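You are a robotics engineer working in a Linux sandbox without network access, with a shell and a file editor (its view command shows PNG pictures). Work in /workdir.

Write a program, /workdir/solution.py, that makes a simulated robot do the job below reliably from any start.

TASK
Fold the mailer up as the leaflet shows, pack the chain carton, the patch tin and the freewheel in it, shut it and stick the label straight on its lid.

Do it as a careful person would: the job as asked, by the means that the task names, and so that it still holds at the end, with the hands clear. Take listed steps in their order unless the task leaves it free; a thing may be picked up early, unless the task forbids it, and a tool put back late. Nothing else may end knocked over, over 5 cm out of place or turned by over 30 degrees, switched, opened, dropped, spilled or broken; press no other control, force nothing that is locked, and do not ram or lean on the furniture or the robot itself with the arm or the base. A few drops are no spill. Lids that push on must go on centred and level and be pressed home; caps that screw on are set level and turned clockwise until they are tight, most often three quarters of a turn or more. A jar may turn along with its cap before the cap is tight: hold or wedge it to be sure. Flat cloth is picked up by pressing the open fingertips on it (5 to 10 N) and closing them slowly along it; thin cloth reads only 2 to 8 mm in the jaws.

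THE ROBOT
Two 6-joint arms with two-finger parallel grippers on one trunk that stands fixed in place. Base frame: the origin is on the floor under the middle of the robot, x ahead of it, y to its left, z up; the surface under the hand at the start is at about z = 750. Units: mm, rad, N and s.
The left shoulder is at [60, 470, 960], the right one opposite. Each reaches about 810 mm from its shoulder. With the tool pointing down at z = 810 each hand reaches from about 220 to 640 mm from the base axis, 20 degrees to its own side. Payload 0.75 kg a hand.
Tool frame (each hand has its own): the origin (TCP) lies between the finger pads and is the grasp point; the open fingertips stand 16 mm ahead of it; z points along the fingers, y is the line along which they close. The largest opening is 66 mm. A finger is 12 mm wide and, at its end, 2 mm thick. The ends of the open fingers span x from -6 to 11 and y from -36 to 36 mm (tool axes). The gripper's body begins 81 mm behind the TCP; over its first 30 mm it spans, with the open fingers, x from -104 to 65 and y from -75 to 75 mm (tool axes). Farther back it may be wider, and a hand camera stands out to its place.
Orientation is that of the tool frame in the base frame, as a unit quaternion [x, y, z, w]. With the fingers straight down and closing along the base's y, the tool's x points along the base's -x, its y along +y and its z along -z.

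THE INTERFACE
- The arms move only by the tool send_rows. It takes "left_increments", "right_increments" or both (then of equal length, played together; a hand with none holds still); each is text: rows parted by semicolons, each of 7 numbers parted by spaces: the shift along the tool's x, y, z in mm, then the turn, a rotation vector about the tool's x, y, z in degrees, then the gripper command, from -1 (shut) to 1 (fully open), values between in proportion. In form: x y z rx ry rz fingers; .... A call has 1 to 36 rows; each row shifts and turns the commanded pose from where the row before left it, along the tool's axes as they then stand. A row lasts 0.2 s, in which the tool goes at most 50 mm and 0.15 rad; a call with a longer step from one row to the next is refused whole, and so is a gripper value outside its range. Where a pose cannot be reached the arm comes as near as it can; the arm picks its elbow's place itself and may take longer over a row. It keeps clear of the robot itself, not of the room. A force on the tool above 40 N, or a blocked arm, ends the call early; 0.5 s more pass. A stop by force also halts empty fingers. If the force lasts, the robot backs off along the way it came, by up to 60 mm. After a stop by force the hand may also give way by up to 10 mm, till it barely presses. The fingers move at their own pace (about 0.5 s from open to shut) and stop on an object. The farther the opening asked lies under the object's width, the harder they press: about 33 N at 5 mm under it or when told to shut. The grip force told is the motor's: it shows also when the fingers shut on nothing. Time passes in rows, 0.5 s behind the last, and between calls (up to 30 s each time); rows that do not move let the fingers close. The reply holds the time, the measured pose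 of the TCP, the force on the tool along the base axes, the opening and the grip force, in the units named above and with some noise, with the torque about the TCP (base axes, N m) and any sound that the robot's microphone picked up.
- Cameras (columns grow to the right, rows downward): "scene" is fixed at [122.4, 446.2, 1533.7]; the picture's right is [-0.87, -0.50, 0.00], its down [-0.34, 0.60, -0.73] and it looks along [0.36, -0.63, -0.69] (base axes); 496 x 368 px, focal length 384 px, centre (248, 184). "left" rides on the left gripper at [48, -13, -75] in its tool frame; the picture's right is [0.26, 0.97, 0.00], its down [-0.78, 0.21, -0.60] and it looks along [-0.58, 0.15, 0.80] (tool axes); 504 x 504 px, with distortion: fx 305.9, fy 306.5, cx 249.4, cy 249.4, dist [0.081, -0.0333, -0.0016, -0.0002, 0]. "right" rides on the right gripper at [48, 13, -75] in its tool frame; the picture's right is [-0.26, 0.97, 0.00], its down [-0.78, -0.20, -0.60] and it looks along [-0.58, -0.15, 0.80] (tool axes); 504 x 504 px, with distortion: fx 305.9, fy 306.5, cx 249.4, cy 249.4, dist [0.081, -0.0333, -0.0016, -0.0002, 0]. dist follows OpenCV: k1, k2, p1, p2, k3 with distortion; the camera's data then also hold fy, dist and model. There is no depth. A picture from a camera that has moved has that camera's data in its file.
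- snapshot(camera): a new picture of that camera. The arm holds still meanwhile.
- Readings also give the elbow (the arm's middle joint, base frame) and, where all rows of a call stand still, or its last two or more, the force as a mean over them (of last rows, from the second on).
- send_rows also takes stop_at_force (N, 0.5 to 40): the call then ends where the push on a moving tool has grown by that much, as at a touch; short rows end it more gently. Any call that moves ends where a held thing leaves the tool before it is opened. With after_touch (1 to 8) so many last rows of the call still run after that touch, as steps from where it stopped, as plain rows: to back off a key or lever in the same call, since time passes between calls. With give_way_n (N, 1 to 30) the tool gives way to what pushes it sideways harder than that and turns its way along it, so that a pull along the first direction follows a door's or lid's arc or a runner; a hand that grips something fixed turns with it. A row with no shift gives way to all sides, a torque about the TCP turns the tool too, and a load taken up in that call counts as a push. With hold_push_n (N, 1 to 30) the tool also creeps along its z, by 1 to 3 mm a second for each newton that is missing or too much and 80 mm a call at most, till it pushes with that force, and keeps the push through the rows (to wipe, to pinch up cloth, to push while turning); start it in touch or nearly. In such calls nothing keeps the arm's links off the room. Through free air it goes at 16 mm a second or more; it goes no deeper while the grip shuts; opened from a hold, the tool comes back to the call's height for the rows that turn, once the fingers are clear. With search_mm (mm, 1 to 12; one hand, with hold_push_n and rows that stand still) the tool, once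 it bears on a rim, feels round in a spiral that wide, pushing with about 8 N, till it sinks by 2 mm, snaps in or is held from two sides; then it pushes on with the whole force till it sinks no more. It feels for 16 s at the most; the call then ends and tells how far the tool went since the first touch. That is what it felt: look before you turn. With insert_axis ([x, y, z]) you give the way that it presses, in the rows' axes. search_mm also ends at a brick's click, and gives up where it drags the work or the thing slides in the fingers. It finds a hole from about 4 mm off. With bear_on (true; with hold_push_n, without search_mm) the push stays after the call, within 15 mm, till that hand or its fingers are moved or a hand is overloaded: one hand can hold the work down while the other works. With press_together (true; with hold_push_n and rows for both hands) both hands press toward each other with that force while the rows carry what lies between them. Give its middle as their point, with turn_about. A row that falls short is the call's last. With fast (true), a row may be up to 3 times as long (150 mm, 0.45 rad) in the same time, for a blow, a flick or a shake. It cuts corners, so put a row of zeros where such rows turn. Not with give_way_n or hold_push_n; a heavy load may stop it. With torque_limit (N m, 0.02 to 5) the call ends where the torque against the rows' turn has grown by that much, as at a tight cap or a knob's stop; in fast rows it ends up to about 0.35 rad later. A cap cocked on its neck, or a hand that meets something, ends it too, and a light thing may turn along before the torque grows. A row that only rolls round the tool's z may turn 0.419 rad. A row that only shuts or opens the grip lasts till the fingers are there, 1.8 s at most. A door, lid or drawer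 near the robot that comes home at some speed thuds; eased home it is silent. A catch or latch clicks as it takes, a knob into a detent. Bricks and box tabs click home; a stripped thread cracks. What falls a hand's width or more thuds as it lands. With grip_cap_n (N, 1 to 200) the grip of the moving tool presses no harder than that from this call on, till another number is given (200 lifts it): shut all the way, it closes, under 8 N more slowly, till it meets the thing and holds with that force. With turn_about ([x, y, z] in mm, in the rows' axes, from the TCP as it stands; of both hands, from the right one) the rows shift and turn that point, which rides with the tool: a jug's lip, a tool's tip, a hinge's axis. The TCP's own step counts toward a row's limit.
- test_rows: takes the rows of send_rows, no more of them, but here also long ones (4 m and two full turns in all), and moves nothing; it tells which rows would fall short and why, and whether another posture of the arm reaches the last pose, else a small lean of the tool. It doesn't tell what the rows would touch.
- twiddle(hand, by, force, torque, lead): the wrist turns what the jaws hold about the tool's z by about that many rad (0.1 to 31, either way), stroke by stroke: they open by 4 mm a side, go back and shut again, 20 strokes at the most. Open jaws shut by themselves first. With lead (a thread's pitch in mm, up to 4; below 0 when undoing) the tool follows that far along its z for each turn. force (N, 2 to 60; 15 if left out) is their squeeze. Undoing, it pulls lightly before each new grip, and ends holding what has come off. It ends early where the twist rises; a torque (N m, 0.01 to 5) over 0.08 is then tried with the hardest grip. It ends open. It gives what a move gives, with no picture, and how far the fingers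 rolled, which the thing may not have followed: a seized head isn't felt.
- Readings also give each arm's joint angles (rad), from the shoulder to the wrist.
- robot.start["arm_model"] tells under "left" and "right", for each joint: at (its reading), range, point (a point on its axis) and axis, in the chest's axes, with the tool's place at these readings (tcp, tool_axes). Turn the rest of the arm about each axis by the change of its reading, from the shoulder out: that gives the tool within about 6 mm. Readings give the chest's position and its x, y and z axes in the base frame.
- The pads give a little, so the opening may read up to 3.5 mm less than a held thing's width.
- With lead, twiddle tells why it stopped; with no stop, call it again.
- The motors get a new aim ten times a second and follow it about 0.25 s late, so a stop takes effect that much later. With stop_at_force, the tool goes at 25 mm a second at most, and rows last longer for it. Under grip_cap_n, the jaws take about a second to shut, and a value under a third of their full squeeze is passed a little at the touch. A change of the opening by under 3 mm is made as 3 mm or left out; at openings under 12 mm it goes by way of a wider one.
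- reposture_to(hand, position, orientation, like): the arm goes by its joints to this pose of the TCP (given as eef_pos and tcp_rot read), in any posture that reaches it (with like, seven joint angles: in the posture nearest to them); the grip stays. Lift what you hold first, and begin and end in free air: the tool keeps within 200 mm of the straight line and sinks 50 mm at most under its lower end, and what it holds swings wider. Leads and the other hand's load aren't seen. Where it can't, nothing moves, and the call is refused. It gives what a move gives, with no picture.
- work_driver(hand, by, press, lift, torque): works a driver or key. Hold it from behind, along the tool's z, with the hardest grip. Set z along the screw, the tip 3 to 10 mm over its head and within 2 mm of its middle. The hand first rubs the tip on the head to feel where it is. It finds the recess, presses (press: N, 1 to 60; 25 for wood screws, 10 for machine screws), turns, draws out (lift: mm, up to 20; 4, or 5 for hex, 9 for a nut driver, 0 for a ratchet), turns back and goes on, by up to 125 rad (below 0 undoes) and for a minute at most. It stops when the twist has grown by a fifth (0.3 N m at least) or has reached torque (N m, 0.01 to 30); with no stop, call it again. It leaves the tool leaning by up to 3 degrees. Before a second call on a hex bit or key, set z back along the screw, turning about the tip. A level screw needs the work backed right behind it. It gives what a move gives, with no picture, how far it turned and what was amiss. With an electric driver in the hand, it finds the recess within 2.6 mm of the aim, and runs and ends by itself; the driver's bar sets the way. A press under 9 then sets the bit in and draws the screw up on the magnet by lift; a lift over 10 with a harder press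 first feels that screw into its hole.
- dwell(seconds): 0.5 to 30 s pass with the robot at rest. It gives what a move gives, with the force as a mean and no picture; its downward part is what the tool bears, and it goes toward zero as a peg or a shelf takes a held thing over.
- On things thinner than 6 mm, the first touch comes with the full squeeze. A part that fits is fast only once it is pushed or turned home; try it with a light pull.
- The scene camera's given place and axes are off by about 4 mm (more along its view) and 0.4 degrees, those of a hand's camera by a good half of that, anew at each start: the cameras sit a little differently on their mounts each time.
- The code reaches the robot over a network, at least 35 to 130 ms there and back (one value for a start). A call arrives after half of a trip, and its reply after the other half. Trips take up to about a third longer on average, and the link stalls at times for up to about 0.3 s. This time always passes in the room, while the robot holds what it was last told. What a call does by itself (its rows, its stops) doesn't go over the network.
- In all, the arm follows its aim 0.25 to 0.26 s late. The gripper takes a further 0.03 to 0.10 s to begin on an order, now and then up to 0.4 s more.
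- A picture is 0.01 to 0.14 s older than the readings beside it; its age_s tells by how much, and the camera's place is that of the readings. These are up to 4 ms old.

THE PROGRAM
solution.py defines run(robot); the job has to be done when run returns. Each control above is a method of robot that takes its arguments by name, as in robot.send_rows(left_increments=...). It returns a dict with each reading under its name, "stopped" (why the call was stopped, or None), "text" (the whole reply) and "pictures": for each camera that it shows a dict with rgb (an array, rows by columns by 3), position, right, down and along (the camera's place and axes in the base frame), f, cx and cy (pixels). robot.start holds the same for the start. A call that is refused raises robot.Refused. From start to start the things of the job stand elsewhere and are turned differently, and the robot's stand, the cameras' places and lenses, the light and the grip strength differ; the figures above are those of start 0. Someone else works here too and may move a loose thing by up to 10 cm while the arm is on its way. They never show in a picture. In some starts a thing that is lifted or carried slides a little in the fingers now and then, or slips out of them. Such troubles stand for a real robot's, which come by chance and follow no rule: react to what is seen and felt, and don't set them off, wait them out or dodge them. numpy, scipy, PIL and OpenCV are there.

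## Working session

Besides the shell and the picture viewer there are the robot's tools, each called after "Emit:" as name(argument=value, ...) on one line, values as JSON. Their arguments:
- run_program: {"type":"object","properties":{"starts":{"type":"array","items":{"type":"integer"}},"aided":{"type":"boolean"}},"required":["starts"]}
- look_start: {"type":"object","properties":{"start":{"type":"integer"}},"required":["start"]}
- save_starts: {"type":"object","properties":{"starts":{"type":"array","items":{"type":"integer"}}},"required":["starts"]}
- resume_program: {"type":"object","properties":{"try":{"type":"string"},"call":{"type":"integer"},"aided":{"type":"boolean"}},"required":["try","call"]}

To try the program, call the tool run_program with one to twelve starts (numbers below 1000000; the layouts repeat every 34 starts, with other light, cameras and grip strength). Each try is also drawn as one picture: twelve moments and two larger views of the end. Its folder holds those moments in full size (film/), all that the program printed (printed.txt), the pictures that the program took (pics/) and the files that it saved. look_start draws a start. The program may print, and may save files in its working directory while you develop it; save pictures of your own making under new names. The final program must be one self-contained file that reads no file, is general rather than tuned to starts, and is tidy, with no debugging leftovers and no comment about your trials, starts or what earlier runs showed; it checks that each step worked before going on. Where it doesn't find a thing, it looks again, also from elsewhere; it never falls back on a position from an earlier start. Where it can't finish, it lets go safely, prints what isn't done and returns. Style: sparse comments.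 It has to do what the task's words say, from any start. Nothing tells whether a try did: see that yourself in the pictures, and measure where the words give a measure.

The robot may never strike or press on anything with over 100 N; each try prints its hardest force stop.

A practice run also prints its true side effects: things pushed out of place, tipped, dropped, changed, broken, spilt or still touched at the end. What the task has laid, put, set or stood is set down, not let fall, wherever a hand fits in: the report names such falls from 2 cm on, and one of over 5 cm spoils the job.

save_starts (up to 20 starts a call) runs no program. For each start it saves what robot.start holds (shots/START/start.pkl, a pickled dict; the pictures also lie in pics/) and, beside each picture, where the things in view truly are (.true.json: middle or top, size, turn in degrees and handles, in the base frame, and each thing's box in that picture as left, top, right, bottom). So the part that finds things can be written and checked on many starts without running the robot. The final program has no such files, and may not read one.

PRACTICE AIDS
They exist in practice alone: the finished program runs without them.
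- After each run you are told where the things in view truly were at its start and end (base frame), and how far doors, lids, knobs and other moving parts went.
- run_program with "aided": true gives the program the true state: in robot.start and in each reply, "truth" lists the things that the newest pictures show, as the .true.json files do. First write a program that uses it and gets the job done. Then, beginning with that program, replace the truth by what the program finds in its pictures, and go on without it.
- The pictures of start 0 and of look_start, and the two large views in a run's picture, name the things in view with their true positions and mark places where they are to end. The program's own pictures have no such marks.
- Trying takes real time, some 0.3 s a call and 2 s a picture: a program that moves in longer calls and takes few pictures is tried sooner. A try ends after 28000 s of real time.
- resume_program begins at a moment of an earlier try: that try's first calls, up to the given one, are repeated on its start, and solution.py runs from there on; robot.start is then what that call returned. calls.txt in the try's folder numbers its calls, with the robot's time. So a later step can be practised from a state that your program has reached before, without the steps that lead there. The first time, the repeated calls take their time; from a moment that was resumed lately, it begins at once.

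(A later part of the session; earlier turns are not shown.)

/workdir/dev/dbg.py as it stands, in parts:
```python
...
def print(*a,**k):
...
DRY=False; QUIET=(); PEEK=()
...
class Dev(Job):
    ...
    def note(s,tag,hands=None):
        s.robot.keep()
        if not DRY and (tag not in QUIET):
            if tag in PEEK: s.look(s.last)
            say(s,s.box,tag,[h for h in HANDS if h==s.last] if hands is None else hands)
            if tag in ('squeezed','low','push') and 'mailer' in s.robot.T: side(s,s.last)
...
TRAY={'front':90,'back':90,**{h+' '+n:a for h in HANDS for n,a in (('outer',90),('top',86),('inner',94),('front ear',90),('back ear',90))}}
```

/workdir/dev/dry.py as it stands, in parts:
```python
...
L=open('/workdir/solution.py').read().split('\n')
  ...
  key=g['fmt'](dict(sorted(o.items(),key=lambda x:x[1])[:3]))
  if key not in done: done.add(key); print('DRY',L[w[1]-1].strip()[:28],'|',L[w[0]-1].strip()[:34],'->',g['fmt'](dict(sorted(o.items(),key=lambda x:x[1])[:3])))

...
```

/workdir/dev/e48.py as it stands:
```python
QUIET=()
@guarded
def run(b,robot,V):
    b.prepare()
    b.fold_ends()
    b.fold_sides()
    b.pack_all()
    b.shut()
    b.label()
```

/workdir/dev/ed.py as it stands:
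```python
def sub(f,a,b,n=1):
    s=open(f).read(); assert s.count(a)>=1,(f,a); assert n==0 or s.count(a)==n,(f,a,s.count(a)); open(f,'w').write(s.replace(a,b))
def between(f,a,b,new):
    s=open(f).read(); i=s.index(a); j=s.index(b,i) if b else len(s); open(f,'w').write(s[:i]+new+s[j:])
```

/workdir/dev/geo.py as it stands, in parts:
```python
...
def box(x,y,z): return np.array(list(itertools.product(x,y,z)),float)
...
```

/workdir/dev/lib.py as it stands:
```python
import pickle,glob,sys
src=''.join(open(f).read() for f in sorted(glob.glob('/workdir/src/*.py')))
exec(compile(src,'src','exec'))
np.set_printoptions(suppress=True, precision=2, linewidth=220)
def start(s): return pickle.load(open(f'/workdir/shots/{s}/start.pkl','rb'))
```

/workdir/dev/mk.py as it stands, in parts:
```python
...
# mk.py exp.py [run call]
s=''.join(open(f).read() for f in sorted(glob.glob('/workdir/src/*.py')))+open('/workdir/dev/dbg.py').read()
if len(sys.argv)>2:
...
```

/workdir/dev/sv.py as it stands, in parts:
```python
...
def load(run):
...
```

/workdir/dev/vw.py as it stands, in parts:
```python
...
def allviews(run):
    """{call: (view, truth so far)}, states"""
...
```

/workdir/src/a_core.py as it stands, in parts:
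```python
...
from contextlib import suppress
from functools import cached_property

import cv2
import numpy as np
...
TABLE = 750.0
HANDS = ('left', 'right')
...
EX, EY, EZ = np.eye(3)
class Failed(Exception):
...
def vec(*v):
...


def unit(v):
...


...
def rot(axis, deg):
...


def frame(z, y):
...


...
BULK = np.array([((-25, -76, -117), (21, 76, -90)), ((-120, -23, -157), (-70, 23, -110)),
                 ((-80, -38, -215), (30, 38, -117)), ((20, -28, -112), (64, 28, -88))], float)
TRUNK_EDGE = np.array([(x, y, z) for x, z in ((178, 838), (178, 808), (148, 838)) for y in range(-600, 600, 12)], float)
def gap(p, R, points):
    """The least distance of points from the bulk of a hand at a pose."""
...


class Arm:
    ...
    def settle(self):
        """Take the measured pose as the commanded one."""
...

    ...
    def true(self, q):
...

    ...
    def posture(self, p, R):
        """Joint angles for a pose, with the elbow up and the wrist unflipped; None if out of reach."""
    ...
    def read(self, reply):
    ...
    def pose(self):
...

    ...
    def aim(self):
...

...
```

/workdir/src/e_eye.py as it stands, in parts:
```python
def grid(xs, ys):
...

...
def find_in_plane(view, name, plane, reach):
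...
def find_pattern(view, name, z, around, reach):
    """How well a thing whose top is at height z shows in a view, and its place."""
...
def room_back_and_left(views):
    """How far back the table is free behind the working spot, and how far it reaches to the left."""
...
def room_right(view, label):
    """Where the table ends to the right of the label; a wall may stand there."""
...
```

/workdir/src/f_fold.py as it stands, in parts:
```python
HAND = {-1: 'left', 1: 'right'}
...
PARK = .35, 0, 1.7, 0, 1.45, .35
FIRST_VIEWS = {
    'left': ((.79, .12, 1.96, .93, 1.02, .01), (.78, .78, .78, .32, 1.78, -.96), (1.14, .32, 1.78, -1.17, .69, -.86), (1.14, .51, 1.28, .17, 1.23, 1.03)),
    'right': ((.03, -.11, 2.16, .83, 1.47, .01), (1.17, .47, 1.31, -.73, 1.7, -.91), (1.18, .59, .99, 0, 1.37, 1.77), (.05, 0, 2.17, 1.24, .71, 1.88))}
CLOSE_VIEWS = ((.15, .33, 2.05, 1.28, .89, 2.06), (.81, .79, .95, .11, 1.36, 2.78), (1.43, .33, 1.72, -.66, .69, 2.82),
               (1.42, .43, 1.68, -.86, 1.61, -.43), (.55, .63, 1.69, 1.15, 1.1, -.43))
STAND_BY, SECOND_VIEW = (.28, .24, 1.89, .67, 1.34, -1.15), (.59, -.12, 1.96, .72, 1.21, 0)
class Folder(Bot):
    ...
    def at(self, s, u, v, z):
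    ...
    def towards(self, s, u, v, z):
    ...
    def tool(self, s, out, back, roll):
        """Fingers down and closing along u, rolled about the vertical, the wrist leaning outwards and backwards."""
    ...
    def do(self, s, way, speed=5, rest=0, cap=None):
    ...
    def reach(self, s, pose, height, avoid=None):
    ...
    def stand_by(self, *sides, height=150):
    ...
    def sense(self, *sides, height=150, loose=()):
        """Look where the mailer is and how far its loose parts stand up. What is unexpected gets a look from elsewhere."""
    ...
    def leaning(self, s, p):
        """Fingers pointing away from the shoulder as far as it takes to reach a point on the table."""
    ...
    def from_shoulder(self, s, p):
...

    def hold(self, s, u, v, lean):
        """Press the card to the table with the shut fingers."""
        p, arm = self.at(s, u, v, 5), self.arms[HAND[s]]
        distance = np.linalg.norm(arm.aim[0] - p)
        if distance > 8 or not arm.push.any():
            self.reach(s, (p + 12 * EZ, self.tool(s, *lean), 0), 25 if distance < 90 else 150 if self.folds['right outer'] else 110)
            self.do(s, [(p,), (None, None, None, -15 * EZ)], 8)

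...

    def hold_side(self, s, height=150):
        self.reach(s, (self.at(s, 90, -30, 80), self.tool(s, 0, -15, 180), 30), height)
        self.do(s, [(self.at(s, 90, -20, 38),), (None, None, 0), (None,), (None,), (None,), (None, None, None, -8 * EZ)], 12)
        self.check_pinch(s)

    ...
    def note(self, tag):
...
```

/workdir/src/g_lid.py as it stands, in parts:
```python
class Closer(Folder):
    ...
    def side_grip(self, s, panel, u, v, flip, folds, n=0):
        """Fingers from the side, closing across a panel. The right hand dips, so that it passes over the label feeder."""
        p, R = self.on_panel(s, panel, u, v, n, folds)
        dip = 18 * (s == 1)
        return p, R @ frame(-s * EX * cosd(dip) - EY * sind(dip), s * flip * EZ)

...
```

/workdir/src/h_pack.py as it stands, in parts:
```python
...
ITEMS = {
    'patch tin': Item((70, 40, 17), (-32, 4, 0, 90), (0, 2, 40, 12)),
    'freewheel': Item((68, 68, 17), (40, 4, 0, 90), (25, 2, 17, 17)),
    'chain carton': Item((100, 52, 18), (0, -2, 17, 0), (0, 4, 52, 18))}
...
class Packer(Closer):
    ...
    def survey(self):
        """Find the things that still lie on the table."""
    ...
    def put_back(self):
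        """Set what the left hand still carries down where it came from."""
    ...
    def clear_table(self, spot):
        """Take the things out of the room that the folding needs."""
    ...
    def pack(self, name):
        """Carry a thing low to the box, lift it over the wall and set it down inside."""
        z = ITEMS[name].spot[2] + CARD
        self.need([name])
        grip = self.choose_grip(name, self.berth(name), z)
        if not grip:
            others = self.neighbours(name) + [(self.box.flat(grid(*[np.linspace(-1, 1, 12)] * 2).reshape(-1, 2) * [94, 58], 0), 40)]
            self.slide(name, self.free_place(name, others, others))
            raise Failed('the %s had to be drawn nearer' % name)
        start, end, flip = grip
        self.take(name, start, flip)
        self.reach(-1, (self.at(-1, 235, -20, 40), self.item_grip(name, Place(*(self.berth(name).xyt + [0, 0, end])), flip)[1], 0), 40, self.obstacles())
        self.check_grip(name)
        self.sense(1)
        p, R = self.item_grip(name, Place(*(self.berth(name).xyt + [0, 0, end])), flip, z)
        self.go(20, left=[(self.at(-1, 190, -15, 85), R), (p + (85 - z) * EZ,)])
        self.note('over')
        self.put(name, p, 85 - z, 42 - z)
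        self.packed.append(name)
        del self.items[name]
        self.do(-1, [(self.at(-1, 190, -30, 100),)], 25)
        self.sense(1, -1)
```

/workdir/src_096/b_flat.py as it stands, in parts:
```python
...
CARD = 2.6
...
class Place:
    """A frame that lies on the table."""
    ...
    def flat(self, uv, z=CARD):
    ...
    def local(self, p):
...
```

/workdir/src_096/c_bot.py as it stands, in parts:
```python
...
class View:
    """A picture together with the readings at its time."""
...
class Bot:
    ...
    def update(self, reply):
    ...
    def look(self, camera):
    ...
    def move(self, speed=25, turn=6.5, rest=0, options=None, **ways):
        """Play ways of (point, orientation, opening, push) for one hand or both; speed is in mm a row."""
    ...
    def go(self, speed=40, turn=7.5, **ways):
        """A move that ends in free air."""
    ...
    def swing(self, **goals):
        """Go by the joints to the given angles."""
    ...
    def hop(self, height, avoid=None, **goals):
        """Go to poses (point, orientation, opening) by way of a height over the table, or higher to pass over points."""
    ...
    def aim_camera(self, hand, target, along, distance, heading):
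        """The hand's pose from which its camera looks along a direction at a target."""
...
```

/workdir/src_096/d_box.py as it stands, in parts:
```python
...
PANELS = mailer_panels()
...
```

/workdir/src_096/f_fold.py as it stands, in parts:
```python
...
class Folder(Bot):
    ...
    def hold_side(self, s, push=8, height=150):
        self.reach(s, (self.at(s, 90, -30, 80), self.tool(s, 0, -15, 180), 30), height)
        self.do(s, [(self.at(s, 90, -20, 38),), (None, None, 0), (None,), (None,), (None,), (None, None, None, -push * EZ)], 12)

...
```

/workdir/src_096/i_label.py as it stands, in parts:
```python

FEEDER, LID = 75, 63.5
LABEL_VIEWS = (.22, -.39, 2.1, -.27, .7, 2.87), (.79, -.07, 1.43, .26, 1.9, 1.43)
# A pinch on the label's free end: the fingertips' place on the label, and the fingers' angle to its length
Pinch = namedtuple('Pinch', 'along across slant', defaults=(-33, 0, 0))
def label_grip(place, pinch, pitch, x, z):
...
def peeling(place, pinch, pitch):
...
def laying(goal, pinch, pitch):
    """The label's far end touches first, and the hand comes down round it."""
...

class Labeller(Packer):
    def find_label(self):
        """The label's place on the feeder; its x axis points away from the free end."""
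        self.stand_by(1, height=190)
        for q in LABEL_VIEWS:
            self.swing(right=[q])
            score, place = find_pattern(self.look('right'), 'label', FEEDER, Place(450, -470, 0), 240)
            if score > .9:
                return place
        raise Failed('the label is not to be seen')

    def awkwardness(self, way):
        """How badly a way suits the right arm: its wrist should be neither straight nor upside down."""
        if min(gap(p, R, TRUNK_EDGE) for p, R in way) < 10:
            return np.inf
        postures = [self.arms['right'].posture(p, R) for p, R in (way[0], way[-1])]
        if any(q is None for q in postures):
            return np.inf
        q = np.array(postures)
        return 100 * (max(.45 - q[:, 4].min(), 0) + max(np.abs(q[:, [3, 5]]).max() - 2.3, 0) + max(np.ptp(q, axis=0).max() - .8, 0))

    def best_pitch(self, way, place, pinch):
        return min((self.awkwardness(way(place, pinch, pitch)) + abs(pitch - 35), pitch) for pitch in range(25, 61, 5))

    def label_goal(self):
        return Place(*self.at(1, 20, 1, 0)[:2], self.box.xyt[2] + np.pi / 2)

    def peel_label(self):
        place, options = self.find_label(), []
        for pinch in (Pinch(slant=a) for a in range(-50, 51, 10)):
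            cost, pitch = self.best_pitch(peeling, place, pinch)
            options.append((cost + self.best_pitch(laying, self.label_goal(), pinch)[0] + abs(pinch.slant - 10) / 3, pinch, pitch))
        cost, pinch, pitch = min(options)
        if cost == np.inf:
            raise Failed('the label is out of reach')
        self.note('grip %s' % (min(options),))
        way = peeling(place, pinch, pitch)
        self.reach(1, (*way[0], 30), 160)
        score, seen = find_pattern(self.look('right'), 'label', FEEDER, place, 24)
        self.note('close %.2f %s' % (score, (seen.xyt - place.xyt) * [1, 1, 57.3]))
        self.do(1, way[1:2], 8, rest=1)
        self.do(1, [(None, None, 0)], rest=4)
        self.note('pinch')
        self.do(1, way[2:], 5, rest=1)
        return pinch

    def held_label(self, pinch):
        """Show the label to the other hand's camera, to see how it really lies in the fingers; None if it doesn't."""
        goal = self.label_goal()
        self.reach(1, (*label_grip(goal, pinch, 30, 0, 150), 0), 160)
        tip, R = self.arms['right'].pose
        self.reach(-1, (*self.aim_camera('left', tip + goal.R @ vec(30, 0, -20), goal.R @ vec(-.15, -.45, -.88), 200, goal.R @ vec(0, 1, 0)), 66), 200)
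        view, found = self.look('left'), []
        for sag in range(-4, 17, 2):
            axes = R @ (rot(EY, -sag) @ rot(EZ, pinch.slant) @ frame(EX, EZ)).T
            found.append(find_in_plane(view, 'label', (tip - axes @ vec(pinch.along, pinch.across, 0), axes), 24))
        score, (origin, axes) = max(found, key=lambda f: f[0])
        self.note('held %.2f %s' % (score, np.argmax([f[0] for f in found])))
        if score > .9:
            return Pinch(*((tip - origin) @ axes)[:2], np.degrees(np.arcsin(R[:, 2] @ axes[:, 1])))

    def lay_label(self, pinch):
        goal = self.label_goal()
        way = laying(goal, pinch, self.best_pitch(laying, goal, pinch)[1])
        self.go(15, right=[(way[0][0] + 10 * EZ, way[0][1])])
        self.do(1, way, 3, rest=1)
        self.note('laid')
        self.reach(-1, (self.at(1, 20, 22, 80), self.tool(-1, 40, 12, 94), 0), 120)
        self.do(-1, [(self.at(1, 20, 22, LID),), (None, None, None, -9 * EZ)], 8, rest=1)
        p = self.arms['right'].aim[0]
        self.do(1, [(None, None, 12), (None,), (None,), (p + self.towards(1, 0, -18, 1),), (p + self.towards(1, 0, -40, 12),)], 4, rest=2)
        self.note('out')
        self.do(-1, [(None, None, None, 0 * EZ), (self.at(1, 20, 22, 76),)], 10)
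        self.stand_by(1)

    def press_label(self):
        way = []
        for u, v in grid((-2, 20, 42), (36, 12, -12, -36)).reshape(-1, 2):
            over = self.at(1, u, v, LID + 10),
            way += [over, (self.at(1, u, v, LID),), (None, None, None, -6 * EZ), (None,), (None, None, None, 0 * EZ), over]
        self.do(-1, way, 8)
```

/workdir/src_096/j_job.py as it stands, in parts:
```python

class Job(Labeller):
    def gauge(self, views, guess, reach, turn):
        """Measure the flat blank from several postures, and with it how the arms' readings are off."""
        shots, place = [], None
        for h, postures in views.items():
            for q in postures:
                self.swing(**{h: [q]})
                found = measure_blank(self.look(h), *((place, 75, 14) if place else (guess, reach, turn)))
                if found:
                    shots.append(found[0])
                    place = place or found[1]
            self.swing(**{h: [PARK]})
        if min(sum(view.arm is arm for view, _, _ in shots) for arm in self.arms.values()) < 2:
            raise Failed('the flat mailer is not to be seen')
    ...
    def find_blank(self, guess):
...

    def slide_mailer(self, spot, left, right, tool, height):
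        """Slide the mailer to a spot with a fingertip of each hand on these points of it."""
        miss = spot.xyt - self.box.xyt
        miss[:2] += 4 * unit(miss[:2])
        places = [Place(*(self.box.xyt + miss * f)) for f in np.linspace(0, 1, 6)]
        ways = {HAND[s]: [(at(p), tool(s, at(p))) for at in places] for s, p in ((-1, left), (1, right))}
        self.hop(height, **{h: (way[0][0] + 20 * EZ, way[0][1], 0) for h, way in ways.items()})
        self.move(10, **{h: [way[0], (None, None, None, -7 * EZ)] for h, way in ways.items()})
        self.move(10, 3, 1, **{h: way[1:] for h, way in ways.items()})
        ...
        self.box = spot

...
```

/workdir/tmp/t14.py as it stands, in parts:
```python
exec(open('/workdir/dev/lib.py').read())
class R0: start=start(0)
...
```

```bash
cd /workdir && python - <<'E'
exec(open('dev/ed.py').read())
f='src/i_label.py'
sub('src/a_core.py',"((-80, -38, -215), (30, 38, -117)), ((20, -28, -112), (64, 28, -88))], float)","((-80, -38, -215), (30, 38, -117)), ((20, -28, -112), (64, 28, -88))], float)")
sub(f,"FEEDER, LID = 75, 63.5\n","FEEDER, LID = 75, 63.5\nHAND_CORNERS = np.array([c for box in (*BULK, ((-35, -40, -310), (30, 40, -215))) for c in product(*np.transpose(box))])\n")
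sub('src/a_core.py',"from functools import cached_property\n","from functools import cached_property\nfrom itertools import product\n")
between(f,'class Labeller(',None,'''class Labeller(Packer):
    def __init__(self, robot):
        super().__init__(robot)
        self.wall, self.label_grip, self.label_laid = None, None, False

    def find_label(self):
        """The label's place on the feeder; its x axis points away from the free end."""
        for q in LABEL_VIEWS:
            self.swing(right=[q])
            view = self.look('right')
            score, place = find_pattern(view, 'label', FEEDER, Place(450, -470, 0), 240)
            if score > .9:
                self.wall = room_right(view, place)
                return place
        raise Failed('the label is not to be seen')

    def awkwardness(self, way):
        """How badly a way suits the right arm: its wrist should be neither straight nor upside down, and off the wall."""
        room = min((p + HAND_CORNERS @ R.T)[:, 1].min() for p, R in way) - self.wall
        if min(room, *(gap(p, R, TRUNK_EDGE) for p, R in way)) < 10:
            return np.inf
        postures = [self.arms['right'].posture(p, R) for p, R in (way[0], way[-1])]
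        if any(q is None for q in postures):
            return np.inf
        q = np.array(postures)
        strain = max(.45 - q[:, 4].min(), 0) + max(np.abs(q[:, [3, 5]]).max() - 2.3, 0) + max(np.ptp(q, axis=0).max() - .8, 0)
        return 100 * strain + 2 * max(30 - room, 0)

    def best_pitch(self, way, place, pinch):
        return min((self.awkwardness(way(place, pinch, pitch)) + abs(pitch - 35), pitch) for pitch in range(25, 61, 5))

    def label_goal(self):
        return Place(*self.at(1, 20, 1, 0)[:2], self.box.xyt[2] + np.pi / 2)

    def choose_pinch(self, place):
        options = []
        for pinch in (Pinch(slant=a) for a in range(-50, 51, 10)):
            cost, pitch = self.best_pitch(peeling, place, pinch)
            options.append((cost + self.best_pitch(laying, self.label_goal(), pinch)[0] + abs(pinch.slant - 10) / 3, pinch, pitch))
        self.note('grip %s' % (min(options),))
        if min(options)[0] == np.inf:
            raise Failed('the label is out of reach')
        return min(options)[1:]

    def peel_label(self):
        self.stand_by(1, height=190)
        place = self.find_label()
        pinch, pitch = self.choose_pinch(place)
        way = peeling(place, pinch, pitch)
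        self.reach(1, (*way[0], 30), 160)
        score, seen = find_pattern(self.look('right'), 'label', FEEDER, place, 24)
        self.note('close %.2f %s' % (score, (seen.xyt - place.xyt) * [1, 1, 57.3]))
        if score < .9 or np.linalg.norm(seen.origin - place.origin) > 7:
            raise Failed('the label is no longer where it was')
        self.do(1, way[1:2], 8, rest=1)
        self.do(1, [(None, None, 0)], rest=4)
        self.note('pinch')
        self.label_grip = pinch
        self.do(1, way[2:], 5, rest=1)

    def held_label(self):
        """Show the label to the other hand's camera, to see how it really lies in the fingers."""
        goal, pinch = self.label_goal(), self.label_grip
        self.reach(1, (*label_grip(goal, pinch, 30, 0, 150), 0), 160)
        tip, R = self.arms['right'].pose
        for along in (vec(-.15, -.45, -.88), vec(-.3, -.6, -.74)):
            self.reach(-1, (*self.aim_camera('left', tip + goal.R @ vec(30, 0, -20), goal.R @ along, 200, goal.R @ EY), 66), 200)
            view, found = self.look('left'), []
            for sag in range(-4, 17, 2):
                axes = R @ (rot(EY, -sag) @ rot(EZ, pinch.slant) @ frame(EX, EZ)).T
                found.append(find_in_plane(view, 'label', (tip - axes @ vec(pinch.along, pinch.across, 0), axes), 24))
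            score, (origin, axes) = max(found, key=lambda f: f[0])
            self.note('held %.2f %s' % (score, np.argmax([f[0] for f in found])))
            if score > .9:
                return Pinch(*((tip - origin) @ axes)[:2], np.degrees(np.arcsin(R[:, 2] @ axes[:, 1])))
        self.label_grip = None
        raise Failed('the label is not in the fingers')

    def lay_label(self, pinch):
        goal = self.label_goal()
        way = laying(goal, pinch, self.best_pitch(laying, goal, pinch)[1])
        self.go(15, right=[(way[0][0] + 10 * EZ, way[0][1])])
        self.do(1, way[:2], 3)
        self.label_grip, self.label_laid = None, True
        self.do(1, way[2:], 3, rest=1)
        self.note('laid')
        self.reach(-1, (self.at(1, 20, 22, 80), self.tool(-1, 40, 12, 94), 0), 120)
        self.do(-1, [(self.at(1, 20, 22, LID),), (None, None, None, -9 * EZ)], 8, rest=1)
        p = self.arms['right'].aim[0]
        self.do(1, [(None, None, 12), (None,), (None,), (p + self.towards(1, 0, -18, 1),), (p + self.towards(1, 0, -40, 12),)], 4, rest=2)
        self.note('out')
        self.do(-1, [(None, None, None, 0 * EZ), (self.at(1, 20, 22, 76),)], 10)
        self.stand_by(1)

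    def press_label(self):
        self.reach(-1, (self.at(1, -2, 36, LID + 12), self.tool(-1, 40, 12, 94), 0), LID + 12 if self.arms['left'].opening == 0 else 120)
        way = []
        for u, v in grid((-2, 20, 42), (36, 12, -12, -36)).reshape(-1, 2):
            over = self.at(1, u, v, LID + 10),
            way += [over, (self.at(1, u, v, LID),), (None, None, None, -6 * EZ), (None,), (None, None, None, 0 * EZ), over]
        self.do(-1, way, 8)

    def stick_label(self):
        if not self.label_laid:
            if not self.label_grip:
                self.peel_label()
                self.sense(-1)
            self.lay_label(self.held_label())
        self.press_label()
        self.sense(1, -1)

    def inspect_label(self):
        goal = self.label_goal()
        for h, q in product(HANDS, (STAND_BY, SECOND_VIEW)):
            self.swing(**{h: [q]})
            score, seen = find_pattern(self.look(h), 'label', LID, goal, 45)
            turn = (np.degrees(seen.xyt[2] - goal.xyt[2]) + 45) % 90 - 45
            self.note('label %.2f %s %.1f' % (score, seen.origin - goal.origin, turn))
            if score > .7:
                if abs(turn) > 6:
                    raise Failed('the label is askew')
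                return
        raise Failed('the label is not on the lid')
''')
f='src/j_job.py'
between(f,'    def slide_mailer(',None,'''    def slide_blank(self, spot):
        """Slide the flat blank to a spot with a fingertip of each hand."""
        left = min(vec((-120, 85, 4), (-190, 0, 4), (-120, -85, 4)),
                   key=lambda p: self.from_shoulder(-1, self.box(p)) + 3 * max(290 - self.box(p)[0], 0) - p[1] / 2)
        miss = spot.xyt - self.box.xyt
        miss[:2] += 4 * unit(miss[:2])
        places = [Place(*(self.box.xyt + miss * f)) for f in np.linspace(0, 1, 6)]
        ways = {HAND[s]: [(at(p), self.leaning(s, at(p))) for at in places] for s, p in ((-1, left), (1, (115, 85, 4)))}
        self.hop(110, **{h: (way[0][0] + 20 * EZ, way[0][1], 0) for h, way in ways.items()})
        self.move(10, **{h: [way[0], (None, None, None, -7 * EZ)] for h, way in ways.items()})
        self.move(10, 3, 1, **{h: way[1:] for h, way in ways.items()})
        self.go(25, **{h: [(None, None, None, 0 * EZ), (way[-1][0] + 60 * EZ,), (way[-1][0] + 90 * EZ, None, 66)] for h, way in ways.items()})

    def lay_out(self):
        """Clear the table and draw the flat blank to the spot that both hands reach."""
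        self.swing(left=[PARK], right=[PARK])
        if not self.box:
            self.gauge(dict(reversed(FIRST_VIEWS.items())), Place(340, -150, -np.pi / 2), 160, 50)
        else:
            self.find_blank(self.box)
        feeder = self.find_label().flat(grid(np.linspace(-30, 100, 8), (-60, 60)).reshape(-1, 2))
        self.swing(right=[PARK])
        back, self.left_edge = room_back_and_left(self.survey())
        x = min(back - 298, 348)
        y = (feeder[:, 1] + np.interp(feeder[:, 0] - x, (25, 90, 130), (335, 275, 200))).max()
        self.spot = Place(x, np.clip(y, -25, 10), -np.pi / 2)
        self.note('room %d %d %d spot %s' % (back, self.left_edge, self.wall, self.spot.origin))
        for attempt in range(6):
            self.clear_table(self.spot)
            self.swing(left=[PARK], right=[PARK])
            miss = self.spot.xyt - self.box.xyt
            if -5 < miss[0] < 6 and abs(miss[1]) < 9 and abs(miss[2]) < np.radians(2.5):
                return self.gauge({h: CLOSE_VIEWS + (STAND_BY,) for h in HANDS}, self.box, 60, 12)
            self.slide_blank(self.spot)
            self.swing(left=[PARK], right=[PARK])
            self.find_blank(self.spot)
            self.note('drawn')
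        raise Failed('the flat mailer does not slide into place')

    def centre(self):
        """Slide the mailer back to its spot if it has wandered: by its rolled wall, or under both tips of the open hand."""
        for attempt in range(3):
            miss, shut = self.box.xyt - self.spot.xyt, self.folds['lid'] > 72
            near = max(-10, 322 - self.spot.xyt[0]) < miss[0] < 13 and abs(miss[1]) < 20 and abs(miss[2]) < np.radians(6)
            if near or self.label_grip or self.label_laid or 12 < self.folds['lid'] and not shut:
                return
            self.back_off()
            if self.rolled[1] and not shut:
                self.hold_side(1)
            else:
                p = self.at(1, 0, 0, LID if shut else CARD)
                self.reach(1, (p + 20 * EZ, self.tool(1, 0, 0 if shut else -12, 180), 60), 150)
                self.do(1, [(p,), (None, None, None, -8 * EZ)], 8)
            p, R = self.arms['right'].aim
            places = [Place(*xyt) for xyt in np.linspace(self.box.xyt, self.spot.xyt, 6)[1:]]
            self.move(10, 3, 1, right=[(at(self.box.local(p)), at.R @ self.box.R.T @ R) for at in places])
            self.box = self.spot
            self.back_off()
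            self.sense(1, -1)
            self.note('centred')

    def back_off(self):
        """Let go of the card and draw both hands back along their fingers."""
        self.put_back()
        rows = {}
        for h, arm in self.arms.items():
            grip = -1 if h == 'right' and self.label_grip else min((arm.width + 18) / 33 - 1, 1)
            step = -15 if arm.pose[0][2] < TABLE + 230 else 0
            rows[h + '_increments'] = '; '.join('0 0 %d 0 0 0 %.3f' % (z, grip) for z in [0] * 3 + [step] * 4 + [0])
            arm.opening = (grip + 1) * 33
        for attempt in range(3):
            self.update(self.robot.send_rows(**rows, grip_cap_n=200))
            if not self.reply['stopped']:
                break
        for arm in self.arms.values():
            arm.settle()
        self.stand_by(*[-1] if self.label_grip else [1, -1])

    def work(self, step, *args, loose=(), tries=4):
        """Do a step. After a mishap let go, look at what has become of things, and go on from there."""
        for attempt in range(tries):
            try:
                if attempt:
                    self.back_off()
                    self.look_again(loose)
                if self.ready:
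                    self.centre()
                return step(*args)
            except Failed as trouble:
                self.note('!! %s %s: %s' % (step.__name__, args, trouble))
                if attempt == tries - 1:
                    raise

    def look_again(self, loose):
        self.items = {}
        if self.ready:
            self.sense(*[-1] if self.label_grip else [1, -1], loose=loose)

    def fold(self):
        self.work(self.lay_out, tries=6)
        self.ready = True
        for s in (1, -1):
            self.work(self.fold_back_ear, s, loose=[HAND[s] + ' back ear'])
        front = ['front', 'left front ear', 'right front ear']
        self.work(self.raise_front, loose=front)
        self.work(self.overfold_front, loose=front)
        for s in (-1, 1):
            self.work(self.fold_front_ear, s, loose=front)
        for s, roll in ((1, self.roll_right_side), (-1, self.roll_left_side)):
            side = [HAND[s] + part for part in (' outer', ' top', ' inner')]
            self.work(self.lift_side, s, loose=side[:1])
            self.clicks = 0
            self.work(roll, loose=side + ['back', 'left back ear'] * (s == 1))

    def fill(self):
        self.spot = Place(350, *self.spot.xyt[1:])
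        self.work(self.bend_lid_back)
        self.items = {}
        for name in ITEMS:
            self.work(self.pack, name, tries=7)

    def close(self):
        self.work(self.shut, loose=['left wing', 'right wing'])

    def label(self):
        self.spot = Place(372, *self.spot.xyt[1:])
        self.work(self.stick_label)
        self.inspect_label()
''')
sub(f,"class Job(Labeller):\n","""class Job(Labeller):
    def __init__(self, robot):
        super().__init__(robot)
        self.spot, self.ready = None, False

""")
sub('src/h_pack.py',"""        z = ITEMS[name].spot[2] + CARD
        self.need""","""        if name in self.packed:
            return
        z = ITEMS[name].spot[2] + CARD
        self.need""")
open('dev/e48.py','w').write('''QUIET=()
@guarded
def run(b,robot,V):
    b.fold()
    b.fill()
    b.close()
    b.label()
''')
E
cat > tmp/t19.py <<'E'
exec(open('/workdir/dev/vw.py').read())
import json
for r,n in (('096_start3',407),('096_start4',396),('096_start10',442),('096_start13',403)):
    V,st=allviews(r); v=V[n][0]; sc,pl=find_pattern(v,'label',FEEDER,Place(450,-470,0),240); print(r,pl.xyt,room_right(v,pl))
W={}
for s in range(34):
    st=start(s); T={}
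    for f in glob.glob('shots/%d/pics/*.true.json'%s):
        d=json.load(open(f))
        for t in (d if isinstance(d,list) else d['things']): T[t['name']]=t
    if 'label' not in T: continue
    t=T['label']; place=Place(*t['centre'][:2],np.radians(t['yaw']+90))
    class R0: start=st
    b=Job(R0); w=[room_right(v,place) for v in (View(st['pictures']['scene']),View(st['pictures']['right'],b.arms['right']))]
    print(s,place.xyt[1],w,end=' | '); W[s]=place.xyt,w
pickle.dump(W,open('tmp/walls.pkl','wb'))
E
python tmp/t19.py 2>&1 | sed 's/np.float64//g'
```

```text
096_start3 [ 492.09 -431.99   -0.65] -635.9861824369639
096_start4 [ 550.69 -434.86   -0.45] -638.8624355652983
096_start10 [ 540.35 -464.61    0.54] -641.6062177826491
096_start13 [ 594.7  -468.21    0.56] -639.2124355652982
0 -476.0 [(-773.0), (-770.0)] | 1 -374.0 [(-440.0), (-539.0)] | 2 -399.0 [(-474.0), (-633.0)] | 3 -437.0 [(-641.0), (-593.0)] | 4 -439.0 [(-640.0), (-502.0)] | 5 -462.0 [(-726.0), (-531.0)] | 6 -515.0 [(-620.0), (-578.0)] | 7 -502.0 [(-799.0), (-565.0)] | 8 -441.0 [(-633.0), (-504.0)] | 9 -417.0 [(-687.0), (-570.0)] | 10 -463.0 [(-760.0), (-574.0)] | 11 -452.0 [(-749.0), (-515.0)] | 12 -612.0 [(-744.0), (-675.0)] | 13 -471.0 [(-621.0), (-615.0)] | 14 -450.0 [(-747.0), (-597.0)] | 15 -491.0 [(-632.0), (-569.0)] | 16 -478.0 [(-775.0), (-559.0)] | 17 -330.0 [(-627.0), (-534.0)] | 18 -525.0 [(-642.0), (-588.0)] | 20 -517.0 [(-703.0), (-580.0)] | 21 -526.0 [(-694.0), (-589.0)] | 22 -481.0 [(-778.0), (-544.0)] | 23 -486.0 [(-606.0), (-549.0)] | 24 -486.0 [(-636.0), (-549.0)] | 25 -413.0 [(-710.0), (-563.0)] | 26 -356.0 [(-464.0), (-590.0)] | 27 -467.0 [(-701.0), (-530.0)] | 28 -515.0 [(-656.0), (-578.0)] | 29 -447.0 [(-744.0), (-510.0)] | 30 -358.0 [(-493.0), (-469.0)] | 31 -397.0 [(-463.0),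 (-625.0)] | 32 -493.0 [(-682.0), (-556.0)] | 33 -489.0 [(-645.0), (-585.0)] | 
```

```bash
cd /workdir && cat > tmp/t20.py <<'E'
exec(open('/workdir/dev/lib.py').read())
W=pickle.load(open('tmp/walls.pkl','rb'))
for s,(xyt,w) in W.items():
    if s%2!=int(sys.argv[1]): continue
    class R0: start=start(s)
    b=Job(R0); b.box=Place(366,-25,-np.pi/2); b.wall=min(-636,xyt[1]-115); out=[]
    b.note=lambda t: out.append(t)
    try: b.choose_pinch(Place(*xyt))
    except Failed: pass
    print(s,xyt[:2].astype(int),int(xyt[2]*57.3),re.sub(r'np.float64|Pinch\(along=-33, across=0, |\.\d+','',out[0][5:]),end=' | ')
E
python tmp/t20.py 0 > tmp/o0 & python tmp/t20.py 1 > tmp/o1; wait; cat tmp/o0 tmp/o1
```

```text
0 [ 598 -476] -1 ((53), slant=0), 60) | 2 [ 531 -399] -28 ((11), slant=10), 30) | 4 [ 544 -439] -27 ((11), slant=10), 30) | 6 [ 401 -515] -9 ((51), slant=-10), 35) | 8 [ 340 -441] -17 ((38), slant=30), 55) | 10 [ 541 -463] 31 ((97), slant=-10), 60) | 12 [ 311 -612] 20 ((183), slant=-30), 55) | 14 [ 473 -450] 3 ((38), slant=10), 40) | 16 [ 512 -478] 35 ((121), slant=-20), 60) | 18 [ 474 -525] 10 ((88), slant=-30), 35) | 20 [ 453 -517] -36 ((6), slant=10), 35) | 22 [ 428 -481] 18 ((86), slant=-30), 35) | 24 [ 397 -486] 14 ((75), slant=-30), 30) | 26 [ 509 -356] -22 ((11), slant=10), 30) | 28 [ 433 -515] 19 ((103), slant=-40), 30) | 30 [ 482 -358] 12 (3, slant=20), 35) | 32 [ 387 -493] -10 ((60), slant=-10), 35) | 1 [ 508 -374] 10 (3, slant=20), 35) | 3 [ 481 -437] -37 (3, slant=20), 35) | 5 [ 386 -462] -10 ((32), slant=20), 40) | 7 [ 458 -502] -33 ((6), slant=10), 35) | 9 [ 492 -417] -34 (3, slant=20), 35) | 11 [ 430 -452] 29 ((83), slant=-10), 60) | 13 [ 590 -471] 33 ((102), slant=-20), 60) | 15 [ 529 -491] -32 ((12), slant=10), 35) | 17 [ 442 -330] -33 (3, slant=20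), 35) | 21 [ 374 -526] -29 ((36), slant=0), 35) | 23 [ 588 -486] 12 ((78), slant=-10), 60) | 25 [ 488 -413] 6 ((9), slant=20), 35) | 27 [ 454 -467] 26 ((98), slant=-10), 60) | 29 [ 535 -447] 12 ((57), slant=0), 60) | 31 [ 443 -397] -4 (6, slant=30), 35) | 33 [ 536 -489] -25 ((32), slant=0), 30) | 
```

```bash
cd /workdir && cat > tmp/t21.py <<'E'
exec(open('/workdir/dev/lib.py').read())
class R0: start=start(3)
b=Job(R0); b.box=Place(366,-25,-np.pi/2); b.wall=-636; a=b.arms['right']
for sl in range(-40,31,10):
    c,p=b.best_pitch(laying,b.label_goal(),Pinch(slant=sl)); way=laying(b.label_goal(),Pinch(slant=sl),p)
    print('lay',sl,round(c),p,a.posture(*way[0]),a.posture(*way[-1]),round(min(gap(p,R,TRUNK_EDGE) for p,R in way)))
W=pickle.load(open('tmp/walls.pkl','rb'))
for s in (0,6,10,12,16,18,22,28,8,5):
    pl=Place(*W[s][0]); b.wall=min(-636,pl.xyt[1]-115); o=[]
    for sl in range(-50,31,10):
        c,p=b.best_pitch(peeling,pl,Pinch(slant=sl)); o.append('%d:%.0f/%d'%(sl,c,p))
    print(s,pl.xyt,*o)
E
python tmp/t21.py
```

```text
lay -40 71 30 [ 1.32  1.11  0.8  -1.    1.88 -2.96] [ 1.34  1.17  0.81 -0.97  1.86 -2.89] 24
lay -30 55 25 [ 1.36  0.97  1.13 -1.07  1.67 -2.75] [ 1.38  1.03  1.12 -1.05  1.65 -2.7 ] 11
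lay -20 45 25 [ 1.37  0.84  1.37 -1.14  1.47 -2.65] [ 1.39  0.91  1.36 -1.13  1.46 -2.58] 11
lay -10 33 25 [ 1.38  0.73  1.58 -1.25  1.28 -2.53] [ 1.39  0.8   1.57 -1.25  1.28 -2.46] 11
lay 0 19 25 [ 1.36  0.64  1.76 -1.41  1.12 -2.39] [ 1.38  0.72  1.76 -1.43  1.12 -2.31] 11
lay 10 7 30 [ 1.3   0.52  1.91 -1.54  0.89 -2.32] [ 1.34  0.62  1.92 -1.6   0.91 -2.19] 17
lay 20 0 35 [ 1.22  0.43  2.03 -1.75  0.66 -2.18] [ 1.26  0.53  2.05 -1.86  0.72 -1.99] 23
lay 30 0 35 [ 1.15  0.4   2.13 -2.21  0.58 -1.79] [ 1.19  0.52  2.15 -2.3   0.69 -1.64] 25
0 [ 598.   -476.     -0.02] -50:58/25 -40:49/25 -30:38/25 -20:19/25 -10:25/60 0:31/60 10:72/40 20:inf/25 30:inf/25
6 [ 401.   -515.     -0.16] -50:21/25 -40:16/25 -30:10/25 -20:10/25 -10:12/35 0:415/50 10:inf/25 20:inf/25 30:inf/25
10 [ 541.   -463.      0.54] -50:20/25 -40:30/35 -30:76/60 -20:53/60 -10:58/60 0:inf/25 10:inf/25 20:inf/25 30:inf/25
12 [ 311.   -612.      0.35] -50:inf/25 -40:inf/25 -30:115/55 -20:inf/25 -10:inf/25 0:inf/25 10:inf/25 20:inf/25 30:inf/25
16 [ 512.   -478.      0.61] -50:19/35 -40:51/40 -30:105/30 -20:67/60 -10:inf/25 0:inf/25 10:inf/25 20:inf/25 30:inf/25
18 [ 474.   -525.      0.17] -50:18/25 -40:10/25 -30:20/35 -20:76/60 -10:inf/25 0:inf/25 10:inf/25 20:inf/25 30:inf/25
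22 [ 428.   -481.      0.31] -50:10/25 -40:10/25 -30:18/35 -20:60/60 -10:61/60 0:inf/25 10:inf/25 20:inf/25 30:inf/25
28 [ 433.   -515.      0.33] -50:10/25 -40:16/30 -30:70/40 -20:inf/25 -10:inf/25 0:inf/25 10:inf/25 20:inf/25 30:inf/25
8 [ 340.  -441.    -0.3] -50:18/25 -40:46/40 -30:46/40 -20:67/45 -10:72/45 0:94/60 10:47/60 20:37/60 30:32/55
5 [ 386.   -462.     -0.17] -50:23/25 -40:18/25 -30:13/25 -20:10/25 -10:25/35 0:10/35 10:45/60 20:29/40 30:inf/25
```

```bash
cd /workdir && python - <<'E'
exec(open('dev/ed.py').read())
sub('src/i_label.py',"max(.45 - q[:, 4].min(), 0) + max(np.abs(q[:, [3, 5]]).max() - 2.3, 0) + max(np.ptp(q, axis=0).max() - .8, 0)",
 "np.maximum(np.r_[.45 - q[:, 4].min(), np.abs(q[:, [3, 5]]).max(0) - (2.3, 2.8), np.ptp(q, axis=0).max() - .8], 0).sum()")
f='src/f_fold.py'
sub(f,"def hold(self, s, u, v, lean):","def hold(self, s, u, v, lean, z=5, push=15):")
sub(f,"p, arm = self.at(s, u, v, 5), self.arms[HAND[s]]","p, arm = self.at(s, u, v, z), self.arms[HAND[s]]")
sub(f,"(None, None, None, -15 * EZ)], 8)","(None, None, None, -push * EZ)], 8)")
sub(f,"def hold_side(self, s, height=150):","def hold_side(self, s, height=150, push=8):")
sub(f,"(None,), (None,), (None,), (None, None, None, -8 * EZ)], 12)","(None,), (None,), (None,), (None, None, None, -push * EZ)], 12)")
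f='src/j_job.py'
between(f,'    def centre(','    def back_off(','''    def centre(self):
        """Slide the mailer back to its spot if it has wandered: by its rolled wall, or under a fingertip of each hand."""
        for attempt in range(3):
            miss, shut = self.box.xyt - self.spot.xyt, self.folds['lid'] > 72
            near = max(-10, 322 - self.spot.xyt[0]) < miss[0] < 13 and abs(miss[1]) < 20 and abs(miss[2]) < np.radians(6)
            if near or self.label_grip or self.label_laid or 12 < self.folds['lid'] and not shut:
                return
            self.back_off()
            sides = (1,) if self.rolled[1] and not shut else (-1, 1)
            for s in sides:
                if shut:
                    self.hold(s, 70, -5, (35, 5, -130), LID + 2, 8)
                elif self.rolled[1]:
                    self.hold_side(s, push=0)
                else:
                    self.hold(s, *(45, 4, (15, -15, 177)) if self.folds[HAND[s] + ' outer'] > 10 else (125, 0, (25, 0, -130)), push=8)
            places = [Place(*xyt) for xyt in np.linspace(self.box.xyt, self.spot.xyt, 6)[1:]]
            grips = {HAND[s]: self.arms[HAND[s]].aim for s in sides}
            self.move(10, 3, 1, **{h: [(at(self.box.local(p)), at.R @ self.box.R.T @ R) for at in places] for h, (p, R) in grips.items()})
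            self.box = self.spot
            self.back_off()
            self.sense(1, -1)
            self.note('centred')

''')
sub('dev/dbg.py',"        if not DRY and (tag not in QUIET):","        if tag.startswith('!!'): print('!!',s.robot.n,tag[3:230]); return\n        if not DRY and (tag not in QUIET) and s.box:")
open('dev/e53.py','w').write('''@guarded
def run(b,robot,V):
    for h,arm in b.arms.items(): arm.goal=vec(*STAND_BY)
    b.back_off=lambda: b.stand_by(1,-1)
    def t(f,*a):
        try: f(*a)
        except Failed as e:
            import traceback; print('FAILED',f.__name__,a,e,[f.name for f in traceback.extract_tb(e.__traceback__)][2:4])
        for h,arm in b.arms.items(): arm.goal=vec(*STAND_BY); arm.opening=66; arm.push=0*EZ
    def st(**f):
        b.box=DRY; b.spot=Place(345,-25,-np.pi/2); b.folds=dict.fromkeys(PANELS,0.); b.folds.update({k.replace('_',' '):v for k,v in f.items()})
    E=dict(left_back_ear=102,right_back_ear=102)
    st(**E); t(b.centre)
    st(**E,front=50); t(b.centre)
    E.update(front=90,left_front_ear=90,right_front_ear=90)
    st(**E,right_outer=48); t(b.centre)
    st(**E,right_outer=48,back=60); t(b.centre)
    st(**E,right_outer=48,back=15); t(b.roll_right_side); b.rolled[1]=False
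    st(**E,right_outer=48,back=40); t(b.roll_right_side); b.rolled[1]=False
    st(**E,right_outer=48,back=60); t(b.roll_right_side); b.rolled[1]=False
    st(**E,right_outer=60,back=84); t(b.roll_right_side); b.rolled[1]=True
    T={k.replace(' ','_'):v for k,v in TRAY.items()}
    st(**T,lid=-30); t(b.centre)
    st(**T,lid=90,flap=90,left_wing=90,right_wing=90); t(b.centre)
    st(**T,lid=20,flap=30,left_wing=95,right_wing=40); t(b.shut)
    st(**T,lid=55,flap=60,left_wing=90,right_wing=90); t(b.shut)
    st(**T,lid=78,flap=90,left_wing=90,right_wing=90); t(b.shut)
''')
sub('dev/dry.py',"print('DRY',L[w[1]-1].strip()[:28]","print('DRY',L[w[1]-1].strip()[:44]")
E
python dev/mk.py dev/e53.py; for a in "348 -25 -90" "400 30 -75" "300 -90 -100"; do echo "== $a"; python dev/dry.py 19 $a | grep -v "rail|right inner 4$" | (if [ "$a" = "348 -25 -90" ]; then cat; else grep "FAILED centre\|b.cen"; fi) | cut -c5-170; done
```

```text
== 348 -25 -90
st(**E,right_outer=48,back=15); t(b.roll_rig | self.do(s, [(p,), (None, None, Non -> r:rail|right inner 6
st(**E,right_outer=48,back=15); t(b.roll_rig | self.do(-1, [(*self.about_back(gri -> r:rail|right inner 6 l:rail|r:rail 11
st(**E,right_outer=48,back=40); t(b.roll_rig | self.do(-1, [(*self.about_back(gri -> r:rail|right inner 6 l:rail|r:rail 10
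st(**T,lid=55,flap=60,left_wing=90,right_win | self.reach(s, (p - 90 * R[:, 2], R -> r:wrist|slab -36 r:cam|slab -18 r:body|slab -15
st(**T,lid=55,flap=60,left_wing=90,right_win | self.do(s, [(p - 25 * R[:, 2],)],  -> r:wrist|slab -31 r:cam|slab -13 r:body|slab -10
st(**T,lid=55,flap=60,left_wing=90,right_win | self.do(s, [(p,), (None, None, 0)] -> r:wrist|slab -13
st(**T,lid=55,flap=60,left_wing=90,right_win | self.do(s, [self.on_flap(s, **x) f -> r:wrist|slab -0
== 400 30 -75
st(**E,right_outer=48); t(b.centre) | self.do(s, [(p,), (None, None, Non -> r:rail|right inner 6
st(**E,right_outer=48); t(b.centre) | self.move(10, 3, 1, **{h: [(at(sel -> r:rail|right inner -1
== 300 -90 -100
st(**E); t(b.centre) | self.reach(s, (p + 12 * EZ, self.t -> r:d405|slab -9
st(**E); t(b.centre) | self.do(s, [(p,), (None, None, Non -> r:d405|slab -14
st(**E); t(b.centre) | self.move(10, 3, 1, **{h: [(at(sel -> r:d405|slab -6
st(**E,right_outer=48); t(b.centre) | self.reach(s, (p + 12 * EZ, self.t -> r:d405|slab -4
st(**E,right_outer=48); t(b.centre) | self.do(s, [(p,), (None, None, Non -> r:d405|slab -16 r:rail|right inner 6
st(**E,right_outer=48); t(b.centre) | self.move(10, 3, 1, **{h: [(at(sel -> r:d405|slab -16 r:rail|right front ear 2
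st(**E,right_outer=48); t(b.centre) | b.back_off=lambda: b.stand_by(1,-1 -> r:rail|right inner 6
st(**E,right_outer=48,back=60); t(b.centre) | self.move(10, 3, 1, **{h: [(at(sel -> r:d405|slab -16 r:rail|right front ear 2 r:rail|right back ear 3
```

```bash
cd /workdir && python - <<'E'
exec(open('dev/ed.py').read())
sub('src/g_lid.py',"dip = 18 * (s == 1)","dip = np.clip(36 * R[2, 1], 0, 18) * (s == 1)")
E
python dev/mk.py dev/e53.py; python dev/dry.py 19 348 -25 | grep "shut" | cut -c5-170; python dev/mk.py dev/e48.py; python -m pyflakes solution.py 2>/dev/null | head
```

```text
(no output)
```

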